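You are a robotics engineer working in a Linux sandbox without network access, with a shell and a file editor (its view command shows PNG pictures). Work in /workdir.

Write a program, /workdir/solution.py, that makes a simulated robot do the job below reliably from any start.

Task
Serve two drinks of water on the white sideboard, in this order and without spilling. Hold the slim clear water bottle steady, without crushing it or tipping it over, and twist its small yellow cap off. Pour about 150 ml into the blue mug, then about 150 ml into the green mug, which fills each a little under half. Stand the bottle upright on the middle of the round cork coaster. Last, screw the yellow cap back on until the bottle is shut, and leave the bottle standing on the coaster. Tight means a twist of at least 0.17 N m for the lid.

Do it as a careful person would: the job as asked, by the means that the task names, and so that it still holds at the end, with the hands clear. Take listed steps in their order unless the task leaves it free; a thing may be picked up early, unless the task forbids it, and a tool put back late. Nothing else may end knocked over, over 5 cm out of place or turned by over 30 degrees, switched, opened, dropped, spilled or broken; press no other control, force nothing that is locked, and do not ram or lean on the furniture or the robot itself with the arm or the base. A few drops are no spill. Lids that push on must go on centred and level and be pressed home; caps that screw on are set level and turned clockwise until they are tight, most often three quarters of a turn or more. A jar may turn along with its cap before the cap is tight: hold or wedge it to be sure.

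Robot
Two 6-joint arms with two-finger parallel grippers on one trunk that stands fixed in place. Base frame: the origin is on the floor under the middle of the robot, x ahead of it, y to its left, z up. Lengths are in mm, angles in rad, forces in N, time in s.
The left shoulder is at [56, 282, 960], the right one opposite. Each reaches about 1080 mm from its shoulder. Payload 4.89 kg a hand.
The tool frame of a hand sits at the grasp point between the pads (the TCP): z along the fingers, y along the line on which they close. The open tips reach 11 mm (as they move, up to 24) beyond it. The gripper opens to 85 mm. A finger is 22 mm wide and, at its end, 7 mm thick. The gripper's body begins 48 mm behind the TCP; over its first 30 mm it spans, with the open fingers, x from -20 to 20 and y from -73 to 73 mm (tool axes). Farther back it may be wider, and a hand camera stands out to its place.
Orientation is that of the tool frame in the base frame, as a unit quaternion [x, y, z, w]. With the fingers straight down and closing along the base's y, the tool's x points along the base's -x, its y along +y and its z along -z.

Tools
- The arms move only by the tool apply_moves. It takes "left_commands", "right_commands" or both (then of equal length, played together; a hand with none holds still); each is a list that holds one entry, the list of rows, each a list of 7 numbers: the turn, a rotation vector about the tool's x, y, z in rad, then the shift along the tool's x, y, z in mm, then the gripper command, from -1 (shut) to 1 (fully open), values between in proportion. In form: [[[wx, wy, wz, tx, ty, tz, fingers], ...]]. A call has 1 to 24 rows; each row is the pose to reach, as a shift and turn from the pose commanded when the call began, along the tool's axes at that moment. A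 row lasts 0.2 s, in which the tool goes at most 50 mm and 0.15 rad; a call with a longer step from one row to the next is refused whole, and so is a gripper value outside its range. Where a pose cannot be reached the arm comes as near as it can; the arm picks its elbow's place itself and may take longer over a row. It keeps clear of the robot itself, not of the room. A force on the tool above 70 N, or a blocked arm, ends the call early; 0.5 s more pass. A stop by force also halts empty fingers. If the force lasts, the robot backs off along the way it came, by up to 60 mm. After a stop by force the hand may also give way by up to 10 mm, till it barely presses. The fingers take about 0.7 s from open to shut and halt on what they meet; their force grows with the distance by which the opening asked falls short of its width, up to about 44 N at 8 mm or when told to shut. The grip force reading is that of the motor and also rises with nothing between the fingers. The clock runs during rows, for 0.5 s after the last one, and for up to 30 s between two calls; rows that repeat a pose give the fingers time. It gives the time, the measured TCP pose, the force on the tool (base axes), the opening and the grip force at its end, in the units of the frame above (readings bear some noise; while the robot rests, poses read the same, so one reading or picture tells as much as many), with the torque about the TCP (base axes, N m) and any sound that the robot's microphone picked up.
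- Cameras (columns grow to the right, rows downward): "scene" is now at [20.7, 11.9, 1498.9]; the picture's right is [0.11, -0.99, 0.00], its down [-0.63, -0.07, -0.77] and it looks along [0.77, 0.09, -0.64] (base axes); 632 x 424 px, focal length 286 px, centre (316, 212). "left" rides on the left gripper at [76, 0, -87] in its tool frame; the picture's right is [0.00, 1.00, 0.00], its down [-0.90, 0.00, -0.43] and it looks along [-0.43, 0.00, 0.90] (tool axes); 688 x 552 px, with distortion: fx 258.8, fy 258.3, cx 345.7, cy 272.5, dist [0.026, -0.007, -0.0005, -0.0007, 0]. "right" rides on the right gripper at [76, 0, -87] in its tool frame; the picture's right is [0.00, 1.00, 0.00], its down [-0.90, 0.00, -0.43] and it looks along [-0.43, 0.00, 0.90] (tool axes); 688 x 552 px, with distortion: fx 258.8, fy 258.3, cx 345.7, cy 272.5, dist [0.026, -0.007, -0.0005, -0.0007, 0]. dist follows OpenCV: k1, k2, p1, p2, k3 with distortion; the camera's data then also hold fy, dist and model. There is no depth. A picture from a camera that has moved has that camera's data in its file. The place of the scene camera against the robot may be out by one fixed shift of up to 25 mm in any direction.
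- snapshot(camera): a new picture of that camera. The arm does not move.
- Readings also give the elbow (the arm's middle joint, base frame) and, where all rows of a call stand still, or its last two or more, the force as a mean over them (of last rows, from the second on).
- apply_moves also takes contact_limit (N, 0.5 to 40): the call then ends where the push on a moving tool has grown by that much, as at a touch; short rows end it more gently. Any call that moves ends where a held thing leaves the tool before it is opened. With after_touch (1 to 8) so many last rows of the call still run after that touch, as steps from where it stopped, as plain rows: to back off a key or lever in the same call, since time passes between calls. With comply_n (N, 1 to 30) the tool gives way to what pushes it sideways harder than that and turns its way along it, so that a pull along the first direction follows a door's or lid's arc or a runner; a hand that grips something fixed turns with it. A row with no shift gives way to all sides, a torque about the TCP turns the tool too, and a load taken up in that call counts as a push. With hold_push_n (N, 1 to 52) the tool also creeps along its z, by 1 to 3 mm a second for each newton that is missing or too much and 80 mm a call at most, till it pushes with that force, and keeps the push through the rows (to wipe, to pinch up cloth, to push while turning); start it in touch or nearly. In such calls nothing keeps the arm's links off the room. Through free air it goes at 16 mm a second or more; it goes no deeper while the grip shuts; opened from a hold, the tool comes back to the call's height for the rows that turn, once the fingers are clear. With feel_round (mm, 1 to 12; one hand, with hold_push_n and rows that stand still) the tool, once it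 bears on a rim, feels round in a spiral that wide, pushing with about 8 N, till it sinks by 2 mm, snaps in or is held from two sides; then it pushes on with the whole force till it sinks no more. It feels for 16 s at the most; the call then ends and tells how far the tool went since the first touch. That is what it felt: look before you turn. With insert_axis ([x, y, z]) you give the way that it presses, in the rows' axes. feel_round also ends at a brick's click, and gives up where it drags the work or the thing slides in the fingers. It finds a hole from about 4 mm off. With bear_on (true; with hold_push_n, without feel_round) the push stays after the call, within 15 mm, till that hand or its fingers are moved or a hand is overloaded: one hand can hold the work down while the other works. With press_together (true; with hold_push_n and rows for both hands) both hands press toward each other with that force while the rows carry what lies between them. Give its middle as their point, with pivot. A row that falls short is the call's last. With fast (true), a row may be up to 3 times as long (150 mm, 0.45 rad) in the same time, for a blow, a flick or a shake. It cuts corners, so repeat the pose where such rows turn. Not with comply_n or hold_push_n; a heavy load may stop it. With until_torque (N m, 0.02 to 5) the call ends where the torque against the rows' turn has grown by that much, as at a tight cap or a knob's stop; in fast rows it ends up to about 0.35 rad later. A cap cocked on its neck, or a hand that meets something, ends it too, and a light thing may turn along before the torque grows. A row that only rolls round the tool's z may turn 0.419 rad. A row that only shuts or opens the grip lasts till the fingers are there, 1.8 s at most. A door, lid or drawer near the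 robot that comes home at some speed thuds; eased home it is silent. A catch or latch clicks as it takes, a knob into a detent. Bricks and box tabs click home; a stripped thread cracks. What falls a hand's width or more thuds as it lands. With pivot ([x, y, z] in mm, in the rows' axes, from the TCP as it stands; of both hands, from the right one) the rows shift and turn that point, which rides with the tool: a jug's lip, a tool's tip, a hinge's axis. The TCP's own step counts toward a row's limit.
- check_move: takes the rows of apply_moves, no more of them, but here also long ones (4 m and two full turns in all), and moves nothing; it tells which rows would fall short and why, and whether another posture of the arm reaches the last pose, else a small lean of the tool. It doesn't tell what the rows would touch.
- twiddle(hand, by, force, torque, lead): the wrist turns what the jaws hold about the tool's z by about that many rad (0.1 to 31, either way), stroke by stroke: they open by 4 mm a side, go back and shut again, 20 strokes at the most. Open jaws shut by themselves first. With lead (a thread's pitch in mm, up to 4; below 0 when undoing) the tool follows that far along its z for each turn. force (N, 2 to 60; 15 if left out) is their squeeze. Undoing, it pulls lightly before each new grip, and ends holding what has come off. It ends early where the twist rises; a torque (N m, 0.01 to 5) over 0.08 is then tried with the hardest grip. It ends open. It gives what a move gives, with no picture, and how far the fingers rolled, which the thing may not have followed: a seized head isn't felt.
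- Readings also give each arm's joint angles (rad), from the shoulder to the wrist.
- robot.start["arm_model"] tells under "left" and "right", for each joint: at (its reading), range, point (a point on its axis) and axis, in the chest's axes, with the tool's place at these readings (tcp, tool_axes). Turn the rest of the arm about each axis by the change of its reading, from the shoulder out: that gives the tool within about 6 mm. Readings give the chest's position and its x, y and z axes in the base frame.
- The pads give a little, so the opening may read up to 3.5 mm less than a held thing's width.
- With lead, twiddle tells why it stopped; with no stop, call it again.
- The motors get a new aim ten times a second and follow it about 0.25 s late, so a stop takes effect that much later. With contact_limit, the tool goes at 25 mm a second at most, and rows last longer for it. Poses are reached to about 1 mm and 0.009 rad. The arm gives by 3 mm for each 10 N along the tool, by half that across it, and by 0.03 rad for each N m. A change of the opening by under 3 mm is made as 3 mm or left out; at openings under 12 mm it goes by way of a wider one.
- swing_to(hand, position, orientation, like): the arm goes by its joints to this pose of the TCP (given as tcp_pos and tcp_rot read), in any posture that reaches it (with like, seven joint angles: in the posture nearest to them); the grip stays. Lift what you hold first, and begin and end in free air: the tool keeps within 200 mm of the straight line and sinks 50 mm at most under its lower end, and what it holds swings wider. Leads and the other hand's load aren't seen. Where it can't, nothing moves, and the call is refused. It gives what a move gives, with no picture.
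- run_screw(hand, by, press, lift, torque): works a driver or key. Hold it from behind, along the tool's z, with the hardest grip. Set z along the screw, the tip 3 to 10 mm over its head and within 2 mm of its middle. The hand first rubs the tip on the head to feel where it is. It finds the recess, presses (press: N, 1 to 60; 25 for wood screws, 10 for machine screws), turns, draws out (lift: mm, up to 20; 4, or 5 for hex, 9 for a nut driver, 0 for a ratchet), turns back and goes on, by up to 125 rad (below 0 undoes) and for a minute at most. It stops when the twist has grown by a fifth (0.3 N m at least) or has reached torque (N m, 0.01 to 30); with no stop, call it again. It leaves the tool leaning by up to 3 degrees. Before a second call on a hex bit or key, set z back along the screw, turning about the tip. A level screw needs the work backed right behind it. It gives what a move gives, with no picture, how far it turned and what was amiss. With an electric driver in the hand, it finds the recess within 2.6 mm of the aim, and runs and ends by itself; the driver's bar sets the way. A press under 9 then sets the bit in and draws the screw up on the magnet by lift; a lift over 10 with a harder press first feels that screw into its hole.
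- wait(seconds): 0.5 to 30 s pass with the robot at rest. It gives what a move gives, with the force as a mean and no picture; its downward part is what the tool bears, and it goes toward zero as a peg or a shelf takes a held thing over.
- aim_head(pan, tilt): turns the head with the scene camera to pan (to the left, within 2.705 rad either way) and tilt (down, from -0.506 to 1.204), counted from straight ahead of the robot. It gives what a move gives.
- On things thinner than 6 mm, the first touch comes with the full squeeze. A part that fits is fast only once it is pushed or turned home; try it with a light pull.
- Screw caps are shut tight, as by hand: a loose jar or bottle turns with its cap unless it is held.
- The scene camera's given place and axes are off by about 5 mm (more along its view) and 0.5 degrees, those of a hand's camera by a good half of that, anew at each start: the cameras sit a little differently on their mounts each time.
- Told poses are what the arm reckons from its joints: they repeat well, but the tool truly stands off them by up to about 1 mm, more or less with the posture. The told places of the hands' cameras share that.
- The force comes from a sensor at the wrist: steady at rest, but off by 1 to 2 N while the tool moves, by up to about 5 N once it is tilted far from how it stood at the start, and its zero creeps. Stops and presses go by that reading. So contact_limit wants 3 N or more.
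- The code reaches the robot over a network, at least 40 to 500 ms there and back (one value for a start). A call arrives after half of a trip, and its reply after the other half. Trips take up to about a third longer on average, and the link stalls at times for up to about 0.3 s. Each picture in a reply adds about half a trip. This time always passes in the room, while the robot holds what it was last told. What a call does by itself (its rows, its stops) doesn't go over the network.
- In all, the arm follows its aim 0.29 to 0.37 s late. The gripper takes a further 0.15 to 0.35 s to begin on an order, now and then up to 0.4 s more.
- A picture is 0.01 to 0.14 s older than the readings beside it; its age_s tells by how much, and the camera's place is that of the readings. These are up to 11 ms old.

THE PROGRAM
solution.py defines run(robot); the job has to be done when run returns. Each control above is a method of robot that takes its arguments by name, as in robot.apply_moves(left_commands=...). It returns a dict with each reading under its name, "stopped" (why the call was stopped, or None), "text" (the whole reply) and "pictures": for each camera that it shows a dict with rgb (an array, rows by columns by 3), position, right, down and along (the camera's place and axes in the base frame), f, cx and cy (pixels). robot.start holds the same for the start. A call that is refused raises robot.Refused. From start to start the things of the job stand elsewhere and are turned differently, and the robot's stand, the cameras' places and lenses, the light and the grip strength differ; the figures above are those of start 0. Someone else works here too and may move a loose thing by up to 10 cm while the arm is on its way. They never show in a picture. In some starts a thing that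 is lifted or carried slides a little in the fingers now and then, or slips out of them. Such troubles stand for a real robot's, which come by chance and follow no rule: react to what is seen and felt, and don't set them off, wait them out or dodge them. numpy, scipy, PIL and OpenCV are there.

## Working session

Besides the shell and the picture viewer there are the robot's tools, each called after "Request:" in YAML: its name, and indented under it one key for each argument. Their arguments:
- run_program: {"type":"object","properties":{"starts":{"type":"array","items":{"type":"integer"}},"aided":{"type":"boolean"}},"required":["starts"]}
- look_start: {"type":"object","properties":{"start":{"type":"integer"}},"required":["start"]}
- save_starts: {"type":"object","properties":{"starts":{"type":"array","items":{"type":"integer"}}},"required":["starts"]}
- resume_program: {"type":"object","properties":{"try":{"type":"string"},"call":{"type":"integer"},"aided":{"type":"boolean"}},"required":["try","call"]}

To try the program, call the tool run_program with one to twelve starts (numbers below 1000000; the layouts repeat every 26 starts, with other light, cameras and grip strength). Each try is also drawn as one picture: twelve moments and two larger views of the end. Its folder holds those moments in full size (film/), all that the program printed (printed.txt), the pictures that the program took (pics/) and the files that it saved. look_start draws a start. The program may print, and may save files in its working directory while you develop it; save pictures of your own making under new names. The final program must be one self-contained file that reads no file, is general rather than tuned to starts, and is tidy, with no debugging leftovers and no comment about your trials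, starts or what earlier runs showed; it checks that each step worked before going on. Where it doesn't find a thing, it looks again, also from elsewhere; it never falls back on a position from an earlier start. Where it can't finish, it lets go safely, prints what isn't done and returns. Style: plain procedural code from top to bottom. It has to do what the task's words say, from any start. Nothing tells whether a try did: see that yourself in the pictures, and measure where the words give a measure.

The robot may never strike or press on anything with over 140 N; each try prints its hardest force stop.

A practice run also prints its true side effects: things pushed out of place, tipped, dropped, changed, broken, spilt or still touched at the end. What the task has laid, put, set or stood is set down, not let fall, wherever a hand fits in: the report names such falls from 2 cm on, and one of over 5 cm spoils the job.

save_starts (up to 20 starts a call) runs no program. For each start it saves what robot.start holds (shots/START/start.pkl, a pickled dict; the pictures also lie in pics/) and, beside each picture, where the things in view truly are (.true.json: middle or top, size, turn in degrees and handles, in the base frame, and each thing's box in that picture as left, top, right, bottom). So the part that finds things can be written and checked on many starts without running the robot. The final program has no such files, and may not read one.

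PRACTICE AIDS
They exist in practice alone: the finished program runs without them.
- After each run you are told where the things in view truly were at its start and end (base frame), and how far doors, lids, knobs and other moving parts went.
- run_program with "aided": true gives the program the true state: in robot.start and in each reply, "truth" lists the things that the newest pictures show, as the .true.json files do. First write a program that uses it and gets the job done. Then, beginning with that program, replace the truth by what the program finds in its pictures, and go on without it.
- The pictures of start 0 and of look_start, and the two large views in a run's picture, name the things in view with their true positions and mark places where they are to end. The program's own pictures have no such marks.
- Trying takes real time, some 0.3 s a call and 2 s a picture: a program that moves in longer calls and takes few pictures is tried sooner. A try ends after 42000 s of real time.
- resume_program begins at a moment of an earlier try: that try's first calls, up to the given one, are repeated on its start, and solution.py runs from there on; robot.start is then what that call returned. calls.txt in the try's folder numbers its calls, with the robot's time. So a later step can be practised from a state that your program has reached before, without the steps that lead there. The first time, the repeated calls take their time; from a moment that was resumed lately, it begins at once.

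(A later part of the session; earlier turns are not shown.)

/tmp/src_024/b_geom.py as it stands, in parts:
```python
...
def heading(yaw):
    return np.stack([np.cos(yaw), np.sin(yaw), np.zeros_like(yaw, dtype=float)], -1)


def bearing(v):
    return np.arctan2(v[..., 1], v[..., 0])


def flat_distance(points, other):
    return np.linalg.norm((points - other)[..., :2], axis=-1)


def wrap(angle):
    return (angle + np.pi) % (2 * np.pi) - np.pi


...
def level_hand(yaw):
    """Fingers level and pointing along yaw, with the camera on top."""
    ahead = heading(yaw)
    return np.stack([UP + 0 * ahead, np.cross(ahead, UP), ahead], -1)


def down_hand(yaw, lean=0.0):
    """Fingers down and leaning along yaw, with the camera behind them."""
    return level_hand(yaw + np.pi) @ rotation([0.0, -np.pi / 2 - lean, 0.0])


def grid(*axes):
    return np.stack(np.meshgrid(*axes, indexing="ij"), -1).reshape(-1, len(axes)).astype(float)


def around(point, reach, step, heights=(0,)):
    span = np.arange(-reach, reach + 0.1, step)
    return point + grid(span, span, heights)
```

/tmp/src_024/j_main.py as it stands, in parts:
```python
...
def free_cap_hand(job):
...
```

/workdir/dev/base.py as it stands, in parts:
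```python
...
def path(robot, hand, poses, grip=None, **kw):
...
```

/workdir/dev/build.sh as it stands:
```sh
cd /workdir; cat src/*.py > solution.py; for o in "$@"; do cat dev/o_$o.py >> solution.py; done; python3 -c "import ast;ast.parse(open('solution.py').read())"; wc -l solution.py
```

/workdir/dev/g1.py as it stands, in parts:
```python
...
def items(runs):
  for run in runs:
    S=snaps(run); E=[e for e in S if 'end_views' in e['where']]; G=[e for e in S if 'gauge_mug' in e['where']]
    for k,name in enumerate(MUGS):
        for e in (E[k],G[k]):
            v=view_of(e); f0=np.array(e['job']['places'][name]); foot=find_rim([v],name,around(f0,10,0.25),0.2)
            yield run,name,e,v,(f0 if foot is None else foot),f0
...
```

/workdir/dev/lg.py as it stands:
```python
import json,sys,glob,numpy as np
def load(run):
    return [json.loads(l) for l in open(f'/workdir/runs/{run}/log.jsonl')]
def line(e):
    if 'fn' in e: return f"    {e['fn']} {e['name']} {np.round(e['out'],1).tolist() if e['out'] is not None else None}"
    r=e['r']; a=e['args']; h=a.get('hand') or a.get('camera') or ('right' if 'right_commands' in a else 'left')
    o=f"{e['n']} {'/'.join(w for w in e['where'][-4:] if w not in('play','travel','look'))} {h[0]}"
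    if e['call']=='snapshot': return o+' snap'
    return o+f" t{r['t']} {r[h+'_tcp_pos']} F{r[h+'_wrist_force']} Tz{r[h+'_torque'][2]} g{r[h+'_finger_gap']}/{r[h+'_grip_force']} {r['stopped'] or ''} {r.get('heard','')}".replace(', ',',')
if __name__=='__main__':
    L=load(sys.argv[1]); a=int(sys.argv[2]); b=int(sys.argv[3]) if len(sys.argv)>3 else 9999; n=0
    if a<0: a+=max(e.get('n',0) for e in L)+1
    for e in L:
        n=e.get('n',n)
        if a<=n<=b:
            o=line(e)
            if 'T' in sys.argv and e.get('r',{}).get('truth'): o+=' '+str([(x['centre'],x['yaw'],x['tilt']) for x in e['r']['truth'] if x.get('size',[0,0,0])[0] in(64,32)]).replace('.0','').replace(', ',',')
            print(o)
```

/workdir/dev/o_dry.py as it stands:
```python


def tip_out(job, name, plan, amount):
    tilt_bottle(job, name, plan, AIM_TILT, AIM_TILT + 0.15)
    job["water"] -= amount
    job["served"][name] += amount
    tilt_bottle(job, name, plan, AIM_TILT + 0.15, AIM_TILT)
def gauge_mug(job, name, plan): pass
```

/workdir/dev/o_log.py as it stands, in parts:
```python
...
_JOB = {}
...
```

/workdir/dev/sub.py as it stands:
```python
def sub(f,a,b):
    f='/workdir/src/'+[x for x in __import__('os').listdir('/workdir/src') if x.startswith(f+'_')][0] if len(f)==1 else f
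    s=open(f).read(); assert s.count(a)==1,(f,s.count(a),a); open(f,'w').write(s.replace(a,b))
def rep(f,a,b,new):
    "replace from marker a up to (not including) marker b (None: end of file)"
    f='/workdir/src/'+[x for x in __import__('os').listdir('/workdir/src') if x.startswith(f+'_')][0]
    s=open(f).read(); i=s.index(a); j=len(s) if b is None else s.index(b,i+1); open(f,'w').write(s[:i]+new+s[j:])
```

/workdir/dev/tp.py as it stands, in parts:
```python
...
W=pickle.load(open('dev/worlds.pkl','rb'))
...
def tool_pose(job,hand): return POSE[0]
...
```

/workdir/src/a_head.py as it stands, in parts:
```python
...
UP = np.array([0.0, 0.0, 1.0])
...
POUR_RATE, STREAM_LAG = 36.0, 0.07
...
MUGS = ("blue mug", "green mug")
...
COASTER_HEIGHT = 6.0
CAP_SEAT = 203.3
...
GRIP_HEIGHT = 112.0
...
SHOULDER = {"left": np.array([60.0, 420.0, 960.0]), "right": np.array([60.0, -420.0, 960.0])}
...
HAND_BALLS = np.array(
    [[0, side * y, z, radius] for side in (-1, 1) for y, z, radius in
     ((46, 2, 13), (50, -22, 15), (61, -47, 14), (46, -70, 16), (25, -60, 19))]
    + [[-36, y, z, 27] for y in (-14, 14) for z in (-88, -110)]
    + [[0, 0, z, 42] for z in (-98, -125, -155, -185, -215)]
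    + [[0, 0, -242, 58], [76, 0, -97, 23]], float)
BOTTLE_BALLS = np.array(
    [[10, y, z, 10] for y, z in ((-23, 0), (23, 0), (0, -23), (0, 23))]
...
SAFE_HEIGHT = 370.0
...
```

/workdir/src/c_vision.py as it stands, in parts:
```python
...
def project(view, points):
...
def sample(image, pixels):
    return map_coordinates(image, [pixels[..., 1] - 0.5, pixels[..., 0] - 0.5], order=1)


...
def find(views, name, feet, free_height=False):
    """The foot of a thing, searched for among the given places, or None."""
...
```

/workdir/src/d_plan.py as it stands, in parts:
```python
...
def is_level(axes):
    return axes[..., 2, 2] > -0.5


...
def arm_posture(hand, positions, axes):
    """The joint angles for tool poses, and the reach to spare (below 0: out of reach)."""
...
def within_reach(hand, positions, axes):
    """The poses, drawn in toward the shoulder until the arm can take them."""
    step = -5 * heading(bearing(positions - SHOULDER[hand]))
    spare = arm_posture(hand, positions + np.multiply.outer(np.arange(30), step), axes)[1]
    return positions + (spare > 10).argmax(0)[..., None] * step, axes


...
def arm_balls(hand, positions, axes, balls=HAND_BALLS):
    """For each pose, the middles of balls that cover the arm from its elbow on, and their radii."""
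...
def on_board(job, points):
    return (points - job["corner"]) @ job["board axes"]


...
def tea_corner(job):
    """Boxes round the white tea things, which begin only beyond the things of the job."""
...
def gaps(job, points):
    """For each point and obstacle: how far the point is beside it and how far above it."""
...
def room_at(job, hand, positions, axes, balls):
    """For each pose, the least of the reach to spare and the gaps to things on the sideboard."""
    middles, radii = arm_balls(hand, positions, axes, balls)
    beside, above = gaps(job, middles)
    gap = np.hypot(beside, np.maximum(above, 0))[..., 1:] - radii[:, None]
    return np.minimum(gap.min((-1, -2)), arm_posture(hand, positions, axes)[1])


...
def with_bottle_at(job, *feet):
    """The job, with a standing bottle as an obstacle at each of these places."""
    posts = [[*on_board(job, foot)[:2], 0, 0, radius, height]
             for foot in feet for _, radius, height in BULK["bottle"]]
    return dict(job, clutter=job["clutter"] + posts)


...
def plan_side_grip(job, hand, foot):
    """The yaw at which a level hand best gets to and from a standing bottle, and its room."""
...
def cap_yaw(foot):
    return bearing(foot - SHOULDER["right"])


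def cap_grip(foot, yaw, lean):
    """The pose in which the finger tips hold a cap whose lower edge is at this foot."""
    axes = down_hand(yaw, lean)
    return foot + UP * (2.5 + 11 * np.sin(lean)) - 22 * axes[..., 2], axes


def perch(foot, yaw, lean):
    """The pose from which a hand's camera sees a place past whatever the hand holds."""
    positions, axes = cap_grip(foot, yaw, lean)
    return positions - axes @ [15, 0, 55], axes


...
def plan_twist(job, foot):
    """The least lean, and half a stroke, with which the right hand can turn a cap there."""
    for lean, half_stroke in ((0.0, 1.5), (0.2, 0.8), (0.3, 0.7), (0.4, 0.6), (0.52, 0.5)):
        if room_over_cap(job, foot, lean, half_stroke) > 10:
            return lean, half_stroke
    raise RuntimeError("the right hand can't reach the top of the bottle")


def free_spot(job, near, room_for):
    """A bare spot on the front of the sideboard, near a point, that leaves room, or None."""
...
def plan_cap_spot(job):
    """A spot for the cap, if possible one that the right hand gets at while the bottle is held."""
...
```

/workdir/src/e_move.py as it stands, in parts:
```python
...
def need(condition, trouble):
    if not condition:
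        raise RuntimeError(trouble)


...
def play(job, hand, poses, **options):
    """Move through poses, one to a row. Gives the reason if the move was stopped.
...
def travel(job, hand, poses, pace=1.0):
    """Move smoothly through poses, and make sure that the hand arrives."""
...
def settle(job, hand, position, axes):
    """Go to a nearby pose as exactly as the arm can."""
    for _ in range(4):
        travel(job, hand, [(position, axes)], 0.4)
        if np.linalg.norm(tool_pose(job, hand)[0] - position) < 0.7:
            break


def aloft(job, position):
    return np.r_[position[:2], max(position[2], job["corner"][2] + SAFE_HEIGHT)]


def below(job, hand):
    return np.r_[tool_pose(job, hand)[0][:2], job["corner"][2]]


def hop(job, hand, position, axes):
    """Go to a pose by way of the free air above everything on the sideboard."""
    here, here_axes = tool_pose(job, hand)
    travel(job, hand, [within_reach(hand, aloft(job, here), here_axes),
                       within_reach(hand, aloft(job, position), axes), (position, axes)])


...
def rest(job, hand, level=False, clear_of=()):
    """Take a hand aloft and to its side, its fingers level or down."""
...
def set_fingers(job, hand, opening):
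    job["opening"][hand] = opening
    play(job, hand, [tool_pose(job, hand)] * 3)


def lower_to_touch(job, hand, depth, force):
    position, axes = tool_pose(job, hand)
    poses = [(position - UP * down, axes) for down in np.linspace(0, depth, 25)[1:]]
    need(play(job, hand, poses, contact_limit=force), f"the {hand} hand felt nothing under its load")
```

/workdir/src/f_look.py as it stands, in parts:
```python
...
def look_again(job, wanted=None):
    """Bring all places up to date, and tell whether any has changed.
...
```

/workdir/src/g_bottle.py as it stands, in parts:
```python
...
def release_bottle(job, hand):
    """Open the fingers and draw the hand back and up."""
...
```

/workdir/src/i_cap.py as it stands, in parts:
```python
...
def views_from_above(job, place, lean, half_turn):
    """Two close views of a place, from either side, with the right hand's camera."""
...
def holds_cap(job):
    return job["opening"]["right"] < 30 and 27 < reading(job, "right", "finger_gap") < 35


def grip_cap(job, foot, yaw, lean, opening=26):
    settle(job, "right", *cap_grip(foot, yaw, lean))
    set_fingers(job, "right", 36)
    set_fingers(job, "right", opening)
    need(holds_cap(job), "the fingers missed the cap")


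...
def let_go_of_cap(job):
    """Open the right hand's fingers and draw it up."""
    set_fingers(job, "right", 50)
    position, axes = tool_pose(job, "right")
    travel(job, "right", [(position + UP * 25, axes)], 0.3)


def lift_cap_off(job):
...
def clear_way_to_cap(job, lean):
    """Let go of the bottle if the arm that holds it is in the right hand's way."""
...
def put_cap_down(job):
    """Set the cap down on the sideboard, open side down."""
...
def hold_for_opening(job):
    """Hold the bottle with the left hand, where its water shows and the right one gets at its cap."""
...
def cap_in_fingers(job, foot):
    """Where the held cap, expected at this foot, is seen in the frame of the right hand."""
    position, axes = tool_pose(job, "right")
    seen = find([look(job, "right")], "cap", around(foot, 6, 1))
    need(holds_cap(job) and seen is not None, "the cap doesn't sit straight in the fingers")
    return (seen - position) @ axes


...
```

```bash
cd /workdir && cat > /tmp/e.py <<'EOF'
import sys; sys.path.insert(0,'dev')
from sub import sub,rep
sub('a','CAP_SEAT = 203.3','CAP_RADIUS, CAP_HEIGHT, CAP_SEAT = 15.7, 12.7, 203.3')
sub('c','''def find_water_line(''','''def is_upturned(views, foot):
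    """Whether a cap lies open side up, which shows in the shadow behind its near rim."""
    ratios = []
    for view in views:
        spokes = heading(bearing(view["position"] - foot) + np.linspace(-1.2, 1.2, 25))
        points = foot + UP * CAP_HEIGHT + np.multiply.outer(np.arange(8, CAP_RADIUS, 0.5), spokes)
        red = sample(view["rgb"][..., 0], project(view, points))
        ratios.append(np.median(red[:9].min(0) / (red[9:].max(0) + 0.01)))
    return np.mean(ratios) < 0.7


def find_water_line(''')
rep('d','def room_over_cap','def plan_twist','''def corner_grip(middle, yaw, lean, corner):
    """The pose in which a corner (1 or -1) of the finger tips holds a cap by its middle."""
    axes = down_hand(yaw, lean)
    return middle - axes @ [7 * corner, 0, 21.4], axes


def room_over_cap(job, foot, lean=0.0, half_stroke=np.pi, turn=0.0):
    yaws = cap_yaw(foot) + turn + np.linspace(-half_stroke, half_stroke, 9)
    return min(room_at(job, "right", *poses, HAND_BALLS).min()
               for poses in (cap_grip(foot + UP * 10, yaws, lean), perch(foot, yaws, lean)))


def room_between_arms(job, cap, bottle, lean, turn=0.0):
    """The gap between the arms as the left holds the bottle and the right goes down to the cap."""
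    axes = level_hand(plan_side_grip(job, "left", bottle)[0])
    left, radii = arm_balls("left", bottle + UP * GRIP_HEIGHT, axes)
    heights, turns = grid(np.linspace(-55, SAFE_HEIGHT, 9), [-0.5, 0, 0.5]).T
    yaws = cap_yaw(cap) + turn + turns * (heights > -20)
    right = arm_balls("right", *perch(cap + np.outer(heights, UP), yaws, lean))[0]
    return (np.linalg.norm(right[:, :, None] - left, axis=-1) - radii - radii[:, None]).min() - 8


def plan_cap_grip(job, lean, turn):
    """The lean and the turn nearest to the given ones that leave room at the lying cap, or None."""
    cap, bottle = job["places"]["cap"], job["places"]["open bottle"]
    turns = sorted(turn - np.arange(-0.6, 2.3, 0.2), key=lambda other: abs(other - turn))
    for lean, turn in itertools.product((lean, 0.3, 0.6), np.minimum(turns, 2.2)):
        if room_over_cap(with_bottle_at(job, bottle), cap, lean, 0.5, turn) > 0 and (
                not job["holder"] or room_between_arms(job, cap, bottle, lean, turn) >= 0):
            return lean, turn
    return None


def plan_cap_turning(job, foot):
    """The yaw at which the right hand can best turn a cap over at a place, and its room."""
    crowded = with_bottle_at(job, job["places"]["open bottle"])
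    yaws = cap_yaw(foot) + np.linspace(-1.6, 1.6, 17)
    room = np.min([room_at(crowded, "right", *corner_grip(foot + UP * up, yaws, lean, 0), HAND_BALLS)
                   for up, lean in grid([8, 50], np.linspace(-1, 1, 5) * np.pi / 4)], 0)
    return yaws[room.argmax()], room.max()


''')
sub('d','''    bottle, coaster = job["places"]["open bottle"], job["places"]["coaster"]
    crowded =''','''    bottle, coaster = job["places"]["open bottle"], job["places"]["coaster"]
    crowded =''')
sub('i','''def views_from_above(job, place, lean, half_turn):''','''def views_from_above(job, place, lean, half_turn, turn=0.0):''')
sub('i','''    yaws = cap_yaw(place) + np.linspace(-half_turn''','''    yaws = cap_yaw(place) + turn + np.linspace(-half_turn''')
rep('i','def grip_cap','def take_cap_on_bottle','''def grip_cap(job, pose, opening=26):
    settle(job, "right", *pose)
    set_fingers(job, "right", 36)
    set_fingers(job, "right", opening)
    need(holds_cap(job), "the fingers missed the cap")


''')
sub('i','grip_cap(job, seat, yaw, lean)','grip_cap(job, cap_grip(seat, yaw, lean))')
sub('i','grip_cap(job, top - UP * min(0.5 * job["turned"], 2), yaw, lean, opening)','grip_cap(job, cap_grip(top - UP * min(0.5 * job["turned"], 2), yaw, lean), opening)')
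rep('i','def put_cap_down','def hold_for_opening','''def put_cap_down(job, spot=None):
    """Set the held cap down on the sideboard, turning the hand no more than need be."""
    need(holds_cap(job), "the cap has slipped from the fingers")
    position, axes = tool_pose(job, "right")
    job["places"]["cap"] = spot = plan_cap_spot(job) if spot is None else spot
    clear_way_to_cap(job, 0.0)
    plan = plan_cap_grip(job, 0.0, wrap(bearing(-axes[:, 0]) - cap_yaw(position)))
    turn = plan[1] if plan and not plan[0] else 0.2
    hop(job, "right", *cap_grip(spot + UP * 16, cap_yaw(spot) + turn, 0.0), CAP_TRAVEL)
    lower_to_touch(job, "right", 26, 3)
    let_go_of_cap(job)


''')
sub('i','''    if job["bottle"] == "open bottle":
        look_again(job, "cap")
        return
    if job["holder"] is None:
        hold_for_opening(job)
''','''    if job["bottle"] == "open bottle":
        look_again(job, "cap")
        if "cap" in job["seen"] and plan_cap_grip(dict(job, holder=None), 0.0, 0.0):
            spot = plan_cap_spot(job)
            pick_cap_up(job, 0.0, 0.0)
            put_cap_down(job, spot)
            free_cap_hand(job)
        return
    if job["holder"] is None:
        hold_for_opening(job)
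    spot = plan_cap_spot(job)
''')
sub('i','''    lift_cap_off(job)
    put_cap_down(job)
''','''    lift_cap_off(job)
    put_cap_down(job, spot)
    free_cap_hand(job)
''')
rep('i','def pick_cap_up','def press_down','''def sight_cap(job, lean, turn):
    """Look closely at the lying cap. Gives the lean and yaw for a grip, and if it is upturned."""
    clear_way_to_cap(job, lean)
    plan = plan_cap_grip(job, lean, turn)
    need(plan, "there is no room for the hand at the cap")
    lean, turn = plan
    views = views_from_above(job, job["places"]["cap"], lean, 0.5, turn)
    foot = find(views, "cap", around(job["places"]["cap"], 12, 1, np.arange(-4, 9)), True)
    need(foot is not None, "the cap isn't where the hand comes for it")
    job["places"]["cap"] = foot
    return lean, cap_yaw(foot) + turn, is_upturned(views, foot)


def pick_cap_up(job, lean, turn):
    """Grip the cap where it lies. Gives the lean of the grip, and if the cap is upturned."""
    lean, yaw, upturned = sight_cap(job, lean, turn)
    foot = job["places"]["cap"] - UP * 3 * upturned
    travel(job, "right", [cap_grip(foot + UP * 30, yaw, lean)])
    grip_cap(job, cap_grip(foot, yaw, lean))
    return lean, upturned


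def turn_cap_over(job):
    """Take the held cap to a roomy spot, stand it on its edge there and lay it on its other face."""
    spot = free_spot(job, below(job, "right"), lambda foot: plan_cap_turning(job, foot)[1])
    need(spot is not None, "there is no room to turn the cap over")
    put_cap_down(job, spot)
    if job["holder"]:
        rest(job, "right")
        release_bottle(job, "left")
    if not sight_cap(job, 0.0, 0.0)[2]:
        return
    foot = np.r_[job["places"]["cap"][:2], spot[2]]
    yaw, middle = plan_cap_turning(job, foot)[0], foot + UP * 7
    sweep = np.linspace(1, -1, 13)
    hop(job, "right", *corner_grip(foot + UP * 45, yaw, np.pi / 4, 1))
    for corner in (1, -1):
        grip_cap(job, corner_grip(middle, yaw, np.pi / 4, corner))
        travel(job, "right",
               [corner_grip(foot + UP * 24, yaw, part * np.pi / 4, corner) for part in sweep], 0.6)
        lower_to_touch(job, "right", 24, 3)
        position, axes = tool_pose(job, "right")
        middle = position + axes @ [7 * corner, 0, 21.4]
        set_fingers(job, "right", 40)
        if corner == 1:
            travel(job, "right",
                   [corner_grip(middle, yaw, -part * np.pi / 4, part) for part in sweep], 0.6)
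    let_go_of_cap(job)


def fetch_cap(job, lean, turn):
    """Grip the cap, open side down and with the given lean. Gives its place in the hand."""
    clear_way_to_cap(job, lean)
    look_again(job, "cap")
    need("cap" in job["seen"], "the cap is not to be seen")
    grip = pick_cap_up(job, lean, turn)
    if grip[1]:
        turn_cap_over(job)
        grip = pick_cap_up(job, lean, turn)
    need(grip == (lean, False), "the cap lay awkwardly")
    return cap_in_fingers(job, job["places"]["cap"])


''')
sub('i','''    hold = pick_cap_up(job, lean)
''','''    hold = fetch_cap(job, lean, yaw - cap_yaw(foot))
''')
sub('i','''    hop(job, "right", *perch(foot + UP * CAP_SEAT, yaw, lean))''','''    hop(job, "right", *perch(foot + UP * CAP_SEAT, yaw, lean), CAP_TRAVEL)''')
sub('i','''    clear_way_to_cap(job, lean)
    look_again(job, "cap")
    need("cap" in job["seen"], "the cap is not to be seen")
    grip = pick''','''    grip = pick''')
sub('a','SAFE_HEIGHT = 370.0','SAFE_HEIGHT, CAP_TRAVEL = 370.0, 305.0')
sub('e','''def aloft(job, position):
    return np.r_[position[:2], max(position[2], job["corner"][2] + SAFE_HEIGHT)]''','''def aloft(job, position, height=SAFE_HEIGHT):
    return np.r_[position[:2], max(position[2], job["corner"][2] + height)]''')
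rep('e','def hop','def is_idle','''def hop(job, hand, position, axes, height=SAFE_HEIGHT):
    """Go to a pose by way of the free air above everything on the sideboard."""
    corners = [within_reach(hand, aloft(job, place, height), turn)
               for place, turn in (tool_pose(job, hand), (position, axes))]
    travel(job, hand, corners + [(position, axes)])


''')
rep('d','def plan_cap_spot','def detours','''def plan_cap_spot(job):
    """A spot for the cap, if possible one that the right hand gets at while the bottle is held."""
    job = without_cap(job)
    bottle, coaster = job["places"][job["bottle"]], job["places"]["coaster"]
    crowded = with_bottle_at(job, bottle, coaster)
    lean = plan_twist(job, coaster + UP * (COASTER_HEIGHT + CAP_SEAT))[0]
    now, later = (bottle, 0.0), (coaster, lean)
    for holds in ([now, later], [later], [now], []):
        spot = free_spot(job, coaster - [0, 150, 0], lambda foot: min(
            room_over_cap(crowded, foot, 0.0, 0.2), room_over_cap(crowded, foot, lean, 0.5),
            *(room_between_arms(job, foot, *hold) for hold in holds)))
        if spot is not None:
            return spot
    raise RuntimeError("there is no free spot for the cap")


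''')
sub('d','''def slide(job):''','''def without_cap(job):
    return dict(job, places={name: foot for name, foot in job["places"].items() if name != "cap"})


def slide(job):''')
sub('i','''    spot = free_spot(job, below(job, "right"), lambda foot: plan_cap_turning(job, foot)[1])
''','''    cleared = without_cap(job)
    spot = free_spot(cleared, below(job, "right"), lambda foot: plan_cap_turning(cleared, foot)[1])
''')
sub('i','''plan_cap_turning(job, foot)[0], foot''','''plan_cap_turning(cleared, foot)[0], foot''')
EOF
python3 /tmp/e.py; cat > dev/tc.py <<'EOF'
exec(open('dev/tp.py').read().split('def test')[0])
def test(sw):
    s,w=sw
    job={'corner':w['corner'],'board axes':w['axes'],'places':dict(w['things']),'handles':w['handles'],'holder':'left','hold':np.array([-112.,0,0]),'water':412,'bottle':'open bottle'}
    job['clutter']=[c for c in w['clutter'] if c[1]>-760]+tea_corner(job)
    b=job['places'].pop('shut bottle'); co=job['places']['coaster']; o=f'{s}'
    sp=job['places']['open bottle']=free_spot(job,b,lambda f:min(plan_side_grip(job,'left',f)[1],room_over_cap(job,f+UP*CAP_SEAT)))
    c=job['places']['cap']=plan_cap_spot(job); lean,hs=plan_twist(job,co+UP*209)
    for bot,l,t in ((sp,0.,2.4),(co+UP*6,lean,hs)):
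        job['places']['open bottle']=bot; job['holder']='left' if room_between_arms(job,c,bot,l)>=0 else None
        p=plan_cap_grip(job,l,t); o+=f" {job['holder']} {l}:"+('%.1f %.1f'%p if p else 'NONE')
    j=without_cap(job); t0=time.time(); ts=free_spot(j,c,lambda f:plan_cap_turning(j,f)[1])
    o+=' turn NONE' if ts is None else f' turn at {ts[:2]} %.1f r%.0f t%.0f'%(*plan_cap_turning(j,ts),time.time()-t0)
    job['holder']=None; rs=np.random.RandomState(s); ok=[]
    for k in range(40):
        f=c+100*heading(np.array(rs.rand()*6.28))*rs.uniform(.5,1)
        if gaps(j,f[None])[0][0,1:].min()<20 or on_board(job,f)[0]<20: continue
        job['places']['cap']=f; ok.append(plan_cap_grip(job,lean,hs) is not None)
    return o+' moved ok %d/%d'%(sum(ok),len(ok))
if __name__=='__main__':
    from multiprocessing import Pool
    for o in Pool(4).map(test,list(W.items())): print(o)
EOF
timeout 580 python3 dev/tc.py 2>&1 | tail -28 | cut -c1-160
```

```text
0 left 0.0:0.0 2.2 left 0.0:0.0 1.5 turn at [ 718. -246.] 0.7 r29 t1 moved ok 37/38
1 left 0.0:0.0 2.2 left 0.0:0.0 1.5 turn at [645. -11.] 1.2 r13 t5 moved ok 13/29
2 left 0.0:0.0 0.6 left 0.0:0.0 0.5 turn at [ 731. -202.] 1.1 r14 t5 moved ok 12/14
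3 left 0.0:0.0 2.2 left 0.0:0.0 1.5 turn at [677. 103.] -0.7 r25 t2 moved ok 26/37
4 left 0.0:0.0 2.2 left 0.0:0.0 1.5 turn at [707.  -1.] 1.6 r15 t5 moved ok 17/18
5 left 0.0:0.0 0.6 None 0.0:0.0 0.7 turn at [ 719. -191.] 0.7 r14 t4 moved ok 5/6
6 left 0.0:0.0 2.2 left 0.3:0.3 0.3 turn at [ 729. -167.] -0.4 r25 t0 moved ok 34/38
7 left 0.0:0.0 2.2 left 0.0:0.0 1.5 turn at [719. -53.] 1.5 r18 t4 moved ok 19/19
8 left 0.0:0.0 0.6 left 0.0:0.0 0.5 turn at [683. 178.] -0.8 r22 t4 moved ok 10/15
9 left 0.0:0.0 2.2 left 0.0:0.0 1.5 turn at [ 666. -258.] 0.7 r23 t3 moved ok 18/37
10 left 0.0:0.0 0.6 left 0.0:0.0 0.5 turn at [ 656. -228.] 1.3 r17 t3 moved ok 7/11
11 left 0.0:0.0 0.6 left 0.0:0.0 0.5 turn at [670. 184.] 2.4 r26 t2 moved ok 11/13
12 left 0.0:0.0 2.2 None 0.0:0.0 1.5 turn at [ 601. -417.] 0.8 r28 t0 moved ok 23/24
13 None 0.0:0.0 2.2 None 0.0:0.0 1.5 turn at [704. 178.] -0.9 r12 t4 moved ok 17/24
14 left 0.0:0.0 2.2 left 0.0:0.0 1.5 turn at [ 690. -324.] 1.6 r12 t3 moved ok 26/26
15 left 0.0:0.0 0.6 left 0.0:0.0 0.7 turn at [ 704. -162.] 1.0 r19 t4 moved ok 14/19
16 left 0.0:0.0 2.2 left 0.0:0.0 1.5 turn at [ 714. -356.] 0.7 r9 t4 moved ok 22/22
17 left 0.0:0.0 2.2 left 0.4:0.4 0.6 turn at [ 739. -136.] 1.4 r27 t0 moved ok 35/38
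18 left 0.0:0.0 2.2 left 0.0:0.0 1.5 turn at [ 645. -315.] -1.4 r25 t1 moved ok 32/38
19 left 0.0:0.0 2.2 left 0.0:0.0 1.5 turn at [ 661. -314.] 0.8 r29 t1 moved ok 29/36
20 left 0.0:0.0 2.2 left 0.0:0.0 1.5 turn NONE moved ok 16/16
21 left 0.0:0.0 2.2 left 0.0:0.0 1.5 turn at [ 690. -249.] 0.9 r34 t0 moved ok 33/33
22 left 0.0:0.0 0.6 left 0.0:0.0 0.7 turn NONE moved ok 16/19
23 left 0.0:0.0 0.6 left 0.0:0.0 0.7 turn at [ 686. -328.] 0.9 r34 t0 moved ok 15/18
24 left 0.0:0.0 0.6 None 0.0:0.0 0.7 turn at [660. 211.] -0.8 r16 t3 moved ok 6/10
25 left 0.0:0.0 0.6 None 0.0:0.0 0.5 turn at [ 674. -193.] 0.8 r30 t0 moved ok 4/4
```

```bash
cd /workdir && cat > /tmp/e.py <<'EOF'
import sys; sys.path.insert(0,'dev')
from sub import sub,rep
sub('d','11 * np.sin(lean))','11 * np.sin(abs(lean)))')
rep('d','def plan_cap_grip','def plan_cap_turning','''def plan_cap_grip(job, lean, turn):
    """The lean and the turn nearest to the given ones that leave room at the lying cap, or None."""
    cap, bottle = job["places"]["cap"], job["places"]["open bottle"]
    crowded = with_bottle_at(without_cap(job), bottle)
    turns = sorted(turn - np.arange(-1.4, 2.3, 0.2), key=lambda other: abs(other - turn))
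    for lean, turn in itertools.product((lean, 0.3, -0.3, 0.6, -0.6), np.minimum(turns, 2.2)):
        views = perch(cap, cap_yaw(cap) + turn + np.array([-0.5, 0.5]), lean)
        rooms = [room_over_cap(crowded, cap, lean, 0.0, turn),
                 *room_at(crowded, "right", *views, HAND_BALLS)]
        if min(rooms) > 0 and not (job["holder"] and room_between_arms(job, cap, bottle, lean, turn) < 0):
            return lean, turn
    return None


''')
s=open('dev/tc.py').read().replace("ok.append(plan_cap_grip(job,lean,hs) is not None)","""ok.append(plan_cap_grip(job,lean,hs) is not None)
        if not ok[-1] and ok.count(False)<5: o+=' (b%.0f m%.0f r%.0f)'%(flat_distance(f,co),min(flat_distance(f,job['places'][m]) for m in MUGS),arm_posture('right',*cap_grip(f,cap_yaw(f),0.))[1])""").replace("""o+=f" {job['holder']} {l}:"+""","o+=' '+"); open('dev/tc.py','w').write(s)
EOF
python3 /tmp/e.py; timeout 580 python3 dev/tc.py 2>&1 | tail -28 | sed 's/turn at \[[^]]*\]//' | cut -c1-160
```

```text
0 0.0 2.2 0.0 1.5  0.7 r29 t1 moved ok 38/38
1 0.0 2.2 0.0 1.5  1.2 r13 t5 (b103 m262 r144) (b123 m267 r129) (b195 m369 r127) (b191 m384 r149) moved ok 21/29
2 0.0 2.2 0.0 1.1  1.1 r14 t5 moved ok 14/14
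3 0.0 2.2 0.0 1.5  -0.7 r25 t2 (b322 m141 r11) (b382 m76 r-20) (b376 m84 r-18) (b378 m85 r-22) moved ok 30/37
4 0.0 2.2 0.0 1.5  1.6 r15 t5 moved ok 18/18
5 0.0 1.2 0.0 1.1  0.7 r14 t4 moved ok 6/6
6 0.0 2.2 0.3 0.7  -0.4 r25 t0 moved ok 38/38
7 0.0 2.2 0.0 1.5  1.5 r18 t4 moved ok 19/19
8 0.0 2.2 0.0 1.1  -0.8 r22 t4 (b225 m412 r180) moved ok 14/15
9 0.0 2.2 0.0 1.5  0.7 r23 t3 (b301 m169 r60) (b334 m96 r66) (b263 m210 r79) (b227 m212 r115) moved ok 32/37
10 0.0 2.2 0.0 1.1  1.3 r17 t3 moved ok 11/11
11 0.0 2.2 0.0 1.1  2.4 r26 t2 moved ok 13/13
12 0.0 2.2 0.0 1.5  0.8 r28 t0 moved ok 24/24
13 0.0 2.2 0.0 1.5  -0.9 r12 t5 moved ok 24/24
14 0.0 2.2 0.0 1.5  1.6 r12 t4 moved ok 26/26
15 0.0 2.2 0.0 1.1  1.0 r19 t5 (b192 m334 r180) moved ok 18/19
16 0.0 2.2 0.0 1.5  0.7 r9 t4 moved ok 22/22
17 0.0 2.2 0.4 0.6  1.4 r27 t0 (b226 m388 r119) (b223 m387 r114) moved ok 36/38
18 0.0 2.2 0.0 1.5  -1.4 r25 t1 (b252 m421 r180) (b267 m427 r180) moved ok 36/38
19 0.0 2.2 0.0 1.5  0.8 r29 t1 moved ok 36/36
20 0.0 2.2 0.0 1.5 turn NONE moved ok 16/16
21 0.0 2.2 0.0 1.5  0.9 r34 t0 moved ok 33/33
22 0.0 1.2 0.0 1.1 turn NONE (b263 m454 r180) moved ok 18/19
23 0.0 2.2 0.0 1.1  0.9 r34 t0 (b184 m435 r180) moved ok 17/18
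24 0.0 1.2 0.0 1.1  -0.8 r16 t2 (b76 m324 r180) (b145 m391 r180) (b86 m333 r180) moved ok 7/10
25 0.0 2.2 0.0 1.1  0.8 r30 t0 moved ok 4/4
```

```bash
cd /workdir && cat > /tmp/e.py <<'EOF'
import sys; sys.path.insert(0,'dev')
from sub import sub,rep
rep('d','def plan_cap_grip','def plan_cap_turning','''def plan_cap_grip(job, lean, turn):
    """The lean and turn nearest to the given ones with room at the lying cap, and that room."""
    cap, bottle = job["places"]["cap"], job["places"]["open bottle"]
    crowded = with_bottle_at(without_cap(job), bottle)
    turns = sorted(turn - np.arange(-1.4, 2.3, 0.2), key=lambda other: abs(other - turn))
    plans = []
    for lean, turn in itertools.product((lean, 0.3, -0.3, 0.6, -0.6), np.minimum(turns, 2.2)):
        perches = perch(cap, cap_yaw(cap) + turn + np.array([-0.5, 0.5]), lean)
        room = min(room_over_cap(crowded, cap, lean, 0.0, turn),
                   *room_at(crowded, "right", *perches, HAND_BALLS))
        if job["holder"]:
            room = min(room, room_between_arms(job, cap, bottle, lean, turn))
        plans.append((lean, turn, room))
        if room >= 0:
            break
    return max(plans, key=lambda plan: plan[2])


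''')
sub('d','yaws = cap_yaw(foot) + np.linspace(-1.6, 1.6, 17)','yaws = cap_yaw(foot) + np.linspace(-2.2, 2.2, 31)')
sub('i','''    plan = plan_cap_grip(job, lean, turn)
    need(plan, "there is no room for the hand at the cap")
    lean, turn = plan
''','''    lean, turn, room = plan_cap_grip(job, lean, turn)
    need(room > -HAND_SLACK, "there is no room for the hand at the cap")
''')
sub('i','''    plan = plan_cap_grip(job, 0.0, wrap(bearing(-axes[:, 0]) - cap_yaw(position)))
    turn = plan[1] if plan and not plan[0] else 0.2
    hop(job, "right", *cap_grip(spot + UP * 16, cap_yaw(spot) + turn, 0.0), CAP_TRAVEL)
''','''    lean, turn, _ = plan_cap_grip(job, 0.0, wrap(bearing(-axes[:, 0]) - cap_yaw(position)))
    hop(job, "right", *cap_grip(spot + UP * 16, cap_yaw(spot) + turn, lean), CAP_TRAVEL)
''')
sub('i','plan_cap_grip(dict(job, holder=None), 0.0, 0.0):','plan_cap_grip(dict(job, holder=None), 0.0, 0.0)[2] >= 0:')
sub('i','''    travel(job, "right", [cap_grip(foot + UP * 30, yaw, lean)])
    grip_cap(job, cap_grip(foot, yaw, lean))''','''    travel(job, "right", [cap_grip(foot + UP * 40, yaw, lean)])
    touched = play(job, "right", [cap_grip(foot + UP * 4, yaw, lean)], contact_limit=8)
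    need(not touched, "the hand met something")
    grip_cap(job, cap_grip(foot, yaw, lean))''')
sub('a','''BOTTLE_BALLS = np''','''HAND_SLACK = 12.0
BOTTLE_BALLS = np''')
s=open('dev/tc.py').read().replace("ok.append(plan_cap_grip(job,lean,hs) is not None)","ok.append(plan_cap_grip(job,lean,hs)[2]>-12)").replace("'%.1f %.1f'%p","'%.1f %.1f'%p[:2]").replace("o+=' turn NONE' if","o+=' turn NONE %.0f'%plan_cap_turning(j,free_spot(j,c,lambda f:plan_cap_turning(j,f)[1]+20))[1] if"); open('dev/tc.py','w').write(s)
EOF
python3 /tmp/e.py; timeout 580 python3 dev/tc.py 2>&1 | tail -28 | sed 's/turn at \[[^]]*\]//' | grep "NONE\|(b\|rror"| cut -c1-160
```

```text
9 0.0 2.2 0.0 1.5  0.4 r24 t3 (b263 m210 r79) moved ok 36/37
20 0.0 2.2 0.0 1.5 turn NONE -6 moved ok 16/16
22 0.0 1.2 0.0 1.1 turn NONE -9 moved ok 19/19
```

```bash
cd /workdir && cat > /tmp/e.py <<'EOF'
import sys; sys.path.insert(0,'dev')
from sub import sub,rep
sub('a','HAND_SLACK = 12.0','HAND_SLACK = 15.0')
sub('d','np.minimum(turns, 2.2)','np.clip(turns, -2.2, 2.2)')
sub('i','''    spot = free_spot(cleared, below(job, "right"), lambda foot: plan_cap_turning(cleared, foot)[1])
''','''    spot = free_spot(cleared, below(job, "right"),
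                     lambda foot: plan_cap_turning(cleared, foot)[1] + HAND_SLACK)
''')
rep('e','def hop','def is_idle','''def hand_turn(hand, position, axes):
    """How far a hand that points down is turned from the line of its arm."""
    return wrap(bearing(-axes[:, 0]) - bearing(position - SHOULDER[hand]))


def hop(job, hand, position, axes, height=SAFE_HEIGHT):
    """Go to a pose by way of the free air above the sideboard, without winding up the wrist."""
    corners = [within_reach(hand, aloft(job, place, height), frame)
               for place, frame in (tool_pose(job, hand), (position, axes))]
    turns = [hand_turn(hand, *corner) for corner in corners]
    if not is_level(axes) and np.ptp(turns) > 2:
        middle = (corners[0][0] + corners[1][0]) / 2
        yaw = bearing(middle - SHOULDER[hand]) + np.mean(turns)
        corners.insert(1, within_reach(hand, middle, down_hand(yaw)))
    travel(job, hand, corners + [(position, axes)])


''')
sub('i','''    position, axes = tool_pose(job, "right")
    job["places"]["cap"] = spot =''','''    job["places"]["cap"] = spot =''')
sub('i','wrap(bearing(-axes[:, 0]) - cap_yaw(position))','hand_turn("right", *tool_pose(job, "right"))')
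EOF
python3 /tmp/e.py; cat > dev/o_flip.py <<'EOF'


_close, _up, _F = close_bottle, is_upturned, []
def close_bottle(job):
    global is_upturned
    if not _F:
        _F.append(1)
        if job["holder"] == "right": release_bottle(job, "right")
        look_again(job, "cap")
        pick_cap_up(job, 0.0, 0.0)
        is_upturned = lambda *a: True
        try: turn_cap_over(job)
        finally: is_upturned = _say
        free_cap_hand(job)
    _close(job)
def _say(*a):
    r = _up(*a); print("upturned", r, job_n()); return r
def job_n(): return _JOB["j"]["robot"].n
EOF
sh dev/build.sh dry flip log
sed -n '/^def put_cap_down/,/^def cap_in_fingers/p;/^def close_bottle/,$p' src/i_cap.py | grep -n "" | sed -n '30,85p' | cut -d: -f2- | head -70
```

```text
1746 solution.py
def open_bottle(job):
    """Twist the cap off the held bottle and put it down."""
    if job["bottle"] == "open bottle":
        look_again(job, "cap")
        if "cap" in job["seen"] and plan_cap_grip(dict(job, holder=None), 0.0, 0.0)[2] >= 0:
            spot = plan_cap_spot(job)
            pick_cap_up(job, 0.0, 0.0)
            put_cap_down(job, spot)
            free_cap_hand(job)
        return
    if job["holder"] is None:
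        hold_for_opening(job)
    spot = plan_cap_spot(job)
    take_cap_on_bottle(job, cap_yaw(job["places"]["shut bottle"]), 0.0, 1.5)
    job["now"] = job["robot"].twiddle(hand="right", by=-12, force=25, lead=-3)
    need("come off" in (job["now"]["stopped"] or ""), "the cap didn't come off")
    lift_cap_off(job)
    put_cap_down(job, spot)
    free_cap_hand(job)


def cap_in_fingers(job, foot):
def close_bottle(job):
    """Set the cap on and screw it down, with the left hand on the bottle if it can reach it."""
    if job["holder"] == "right":
        release_bottle(job, "right")
    seat = job["places"][job["bottle"]] + UP * CAP_SEAT
    lean, half_stroke = plan_twist(job, seat)
    yaw = cap_yaw(seat) + half_stroke
    if job["bottle"] == "open bottle":
        clear_way_to_cap(job, lean)
        look_again(job, "cap")
        need("cap" in job["seen"], "the cap is not to be seen")
        clear_way_to_cap(job, lean)
        seat = set_cap_on(job, sight_neck(job, lean, half_stroke), yaw, lean)
    else:
        seat = take_cap_on_bottle(job, yaw, lean, half_stroke)
    tight = screw_cap_down(job, seat, yaw, lean, 2 * half_stroke)
    if job["holder"] is None and nearer_hand(job) == "left":
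        free_cap_hand(job)
        take_bottle(job, "left")
        seat = take_cap_on_bottle(job, yaw, lean, half_stroke)
        tight = screw_cap_down(job, seat, yaw, lean, 2 * half_stroke)
    need(tight, "the cap doesn't go tight")
```

Request:
run_program:
  starts: [194,207,202,199]

```text
start 194: the program ran to its end; ended at 234 s after 109 calls; force stops 0; side effects: water tipped; water is still touched; picture: runs/026_start194/film.png
truly, at the start (base frame, mm): still water bottle middle [930.0, 0.0, 923.0], turned 83.0 degrees; mug middle [798.0, -79.0, 864.0], turned 177.0 degrees; mug middle [766.0, -243.0, 864.0], turned 33.0 degrees; coaster middle [643.0, -565.0, 819.0], turned 141.0 degrees
truly, at the end (base frame, mm): still water bottle middle [869.0, 1.0, 954.0], turned 111.0 degrees; mug middle [798.0, -79.0, 864.0], turned 177.0 degrees; mug middle [766.0, -243.0, 864.0], turned 33.0 degrees; coaster middle [643.0, -565.0, 819.0], turned 141.0 degrees; spray bottle trigger middle [917.0, -149.0, 1042.0], turned to -0.0 degrees (shut 0.0, open 20.0); spray bottle middle [913.0, -186.0, 951.0], turned -96.0 degrees; lid middle [652.0, 156.0, 823.0], turned -46.0 degrees; lid middle [898.0, -415.0, 924.0], turned -91.0 degrees; tea tin middle [898.0, -415.0, 873.0], turned -91.0 degrees
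truly, parts that move: spray bottle trigger turns from 0 (shut) to 20 (open) degrees: -0 at the start, -0 to -0 on the way, -0 at the end
at 109 [] FAIL TypeError('gauge_mug() takes 3 positional arguments but 4 were given') ['work_through', 'attempt', 'attempt', '_s', 'pour']

start 207: the program ran to its end; ended at 224 s after 103 calls; force stops 0; side effects: water tipped; water is still touched; picture: runs/026_start207/film.png
truly, at the start (base frame, mm): still water bottle middle [967.0, 196.0, 934.0], turned -160.0 degrees; mug middle [698.0, -29.0, 875.0], turned 8.0 degrees; mug middle [843.0, -323.0, 875.0], turned 72.0 degrees; coaster middle [689.0, -356.0, 831.0], turned 140.0 degrees
truly, at the end (base frame, mm): still water bottle middle [738.0, 45.0, 965.0], turned 179.0 degrees; mug middle [698.0, -29.0, 875.0], turned 8.0 degrees; mug middle [843.0, -323.0, 875.0], turned 72.0 degrees; coaster middle [689.0, -356.0, 831.0], turned 140.0 degrees; spray bottle trigger middle [972.0, -45.0, 1053.0], turned to -0.0 degrees (shut 0.0, open 20.0); spray bottle middle [969.0, -82.0, 963.0], turned -95.0 degrees; lid middle [633.0, -461.0, 834.0], turned 148.0 degrees; lid middle [955.0, -333.0, 935.0], turned -90.0 degrees; teapot lid middle [894.0, -552.0, 957.0], turned -95.0 degrees; tea tin middle [955.0, -333.0, 884.0], turned -90.0 degrees; sugar bowl lid middle [740.0, -624.0, 864.0], turned -5.0 degrees; sugar bowl middle [740.0, -624.0, 860.0], turned -5.0 degrees
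truly, parts that move: spray bottle trigger turns from 0 (shut) to 20 (open) degrees: -0 at the start, -0 to -0 on the way, -0 at the end; top sideboard drawer slides from 0 (shut) to 338 (open) mm: 0 at the start, 0 to 0 on the way, 0 at the end
at 29 ['carry_over', 'carry', 'travel'] Trouble: stopped in row 6 (left hand): the held thing left the tool; the commanded pose is now the measured one
at 103 [] FAIL TypeError('gauge_mug() takes 3 positional arguments but 4 were given') ['work_through', 'attempt', 'attempt', '_s', 'pour']

start 202: the program ran to its end; ended at 184 s after 79 calls; force stops 0; side effects: water tipped; water is still touched; picture: runs/026_start202/film.png
truly, at the start (base frame, mm): still water bottle middle [838.0, 118.0, 930.0], turned -57.0 degrees; mug middle [1028.0, 167.0, 871.0], turned -28.0 degrees; mug middle [757.0, -208.0, 871.0], turned 59.0 degrees; coaster middle [730.0, -19.0, 826.0], turned -177.0 degrees
truly, at the end (base frame, mm): still water bottle middle [1034.0, 269.0, 959.0], turned -42.0 degrees; mug middle [1028.0, 167.0, 871.0], turned -28.0 degrees; mug middle [757.0, -208.0, 871.0], turned 59.0 degrees; coaster middle [730.0, -19.0, 826.0], turned -177.0 degrees; spray bottle trigger middle [1026.0, 35.0, 1048.0], turned to -0.0 degrees (shut 0.0, open 20.0); spray bottle middle [1026.0, -1.0, 958.0], turned -91.0 degrees; lid middle [721.0, -348.0, 830.0], turned -157.0 degrees; lid middle [1057.0, -182.0, 930.0], turned -86.0 degrees
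truly, parts that move: spray bottle trigger turns from 0 (shut) to 20 (open) degrees: -0 at the start, -0 to -0 on the way, -0 at the end; top sideboard drawer slides from 0 (shut) to 338 (open) mm: 0 at the start, 0 to 0 on the way, 0 at the end
at 79 [] FAIL TypeError('gauge_mug() takes 3 positional arguments but 4 were given') ['work_through', 'attempt', 'attempt', '_s', 'pour']

start 199: the program ran to its end; ended at 169 s after 77 calls; force stops 0; side effects: water tipped; water is still touched; picture: runs/026_start199/film.png
truly, at the start (base frame, mm): still water bottle middle [685.0, 441.0, 918.0], turned -127.0 degrees; mug middle [803.0, 301.0, 859.0], turned -168.0 degrees; mug middle [790.0, 140.0, 859.0], turned -131.0 degrees; coaster middle [868.0, -11.0, 814.0], turned 13.0 degrees; lid middle [685.0, 441.0, 1021.0], turned -127.0 degrees
truly, at the end (base frame, mm): still water bottle middle [834.0, 400.0, 947.0], turned -149.0 degrees; mug middle [803.0, 301.0, 859.0], turned -168.0 degrees; mug middle [790.0, 140.0, 859.0], turned -131.0 degrees; coaster middle [868.0, -11.0, 814.0], turned 13.0 degrees; spray bottle trigger middle [962.0, 173.0, 1036.0], turned to -0.0 degrees (shut 0.0, open 20.0); spray bottle middle [966.0, 137.0, 946.0], turned -84.0 degrees; lid middle [990.0, 14.0, 918.0], turned -79.0 degrees; tea tin middle [990.0, 14.0, 868.0], turned -79.0 degrees
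truly, parts that move: spray bottle trigger turns from 0 (shut) to 20 (open) degrees: -0 at the start, -0 to -0 on the way, -0 at the end; top sideboard drawer slides from 0 (shut) to 338 (open) mm: 0 at the start, 0 to 0 on the way, 0 at the end
at 77 [] FAIL TypeError('gauge_mug() takes 3 positional arguments but 4 were given') ['work_through', 'attempt', 'attempt', '_s', 'pour']
```

```bash
cd /workdir && sed -i 's/def gauge_mug(job, name, plan): pass/def gauge_mug(*a): pass/' dev/o_dry.py && sh dev/build.sh dry flip log; cat > dev/ov.py <<'EOF'
# ov.py RUN : outline of a run
import sys; sys.path.insert(0,'/workdir/dev')
from lg import load
d=int(sys.argv[2]) if len(sys.argv)>2 else 3
last=None;o=''
for e in load(sys.argv[1]):
    if 'call' not in e: continue
    w=[x for x in e['where'][1:] if x not in('play','travel','look','hop')][:d]
    if w!=last:
        k=0
        while last and k<min(len(w),len(last))-1 and w[k]==last[k]: k+=1
        o+=('\n' if k==0 else ' ')+f"{e['n']}:"+'/'.join(w[k:]); last=w
print(o)
EOF
python3 dev/ov.py 026_start194 | cut -c1-900 | head; dev/l 026_start207 26 30 | cut -c1-170 | head
```

```text
1746 solution.py

1:survey
9:open_bottle/hold_for_opening/take_bottle 35:water_in_bottle 36:stand_nearby 42:grip_afresh 55:take_cap_on_bottle/sight_neck 60:take_cap_on_bottle 61:take_cap_on_bottle/grip_cap
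64:open_bottle
65:open_bottle/lift_cap_off 66:put_cap_down/clear_way_to_cap 73:put_cap_down 74:put_cap_down/lower_to_touch 75:let_go_of_cap 77:free_cap_hand/rest
78:pour/aim_at_mug/look_again 80:hold_firmly 101:carry 104:look_again 106:aim_at_mug 107:aim_at_mug/measure_hold 108:tip_out/tilt_bottle
26 take_bottle/grip_bottle/measure_hold l snap
    find ['shut bottle'] [1.1, -0.1, -113.2]
27 hold_for_opening/water_in_bottle/measure_hold l snap
    find ['shut bottle'] [1.1, -0.1, -113.2]
    water_in_bottle [] 413.3
    free_spot [] [784.5, -144.0, 828.4]
28 rest/hop r t48.2 [579.8,-474.2,1248.5] F[0.2,0.6,0.1] Tz-0.05 g85.2/0.0  
29 carry_over/carry l t49.8 [966.4,196.1,1006.3] F[0.8,1.1,3.7] Tz-0.11 g56.8/0.1 STOP 6  held thing left the tool
30 rest/hop r t52.0 [579.5,-270.2,1248.6] F[0.4,-0.4,-0.1] Tz0.03 g85.2/0.0  
```

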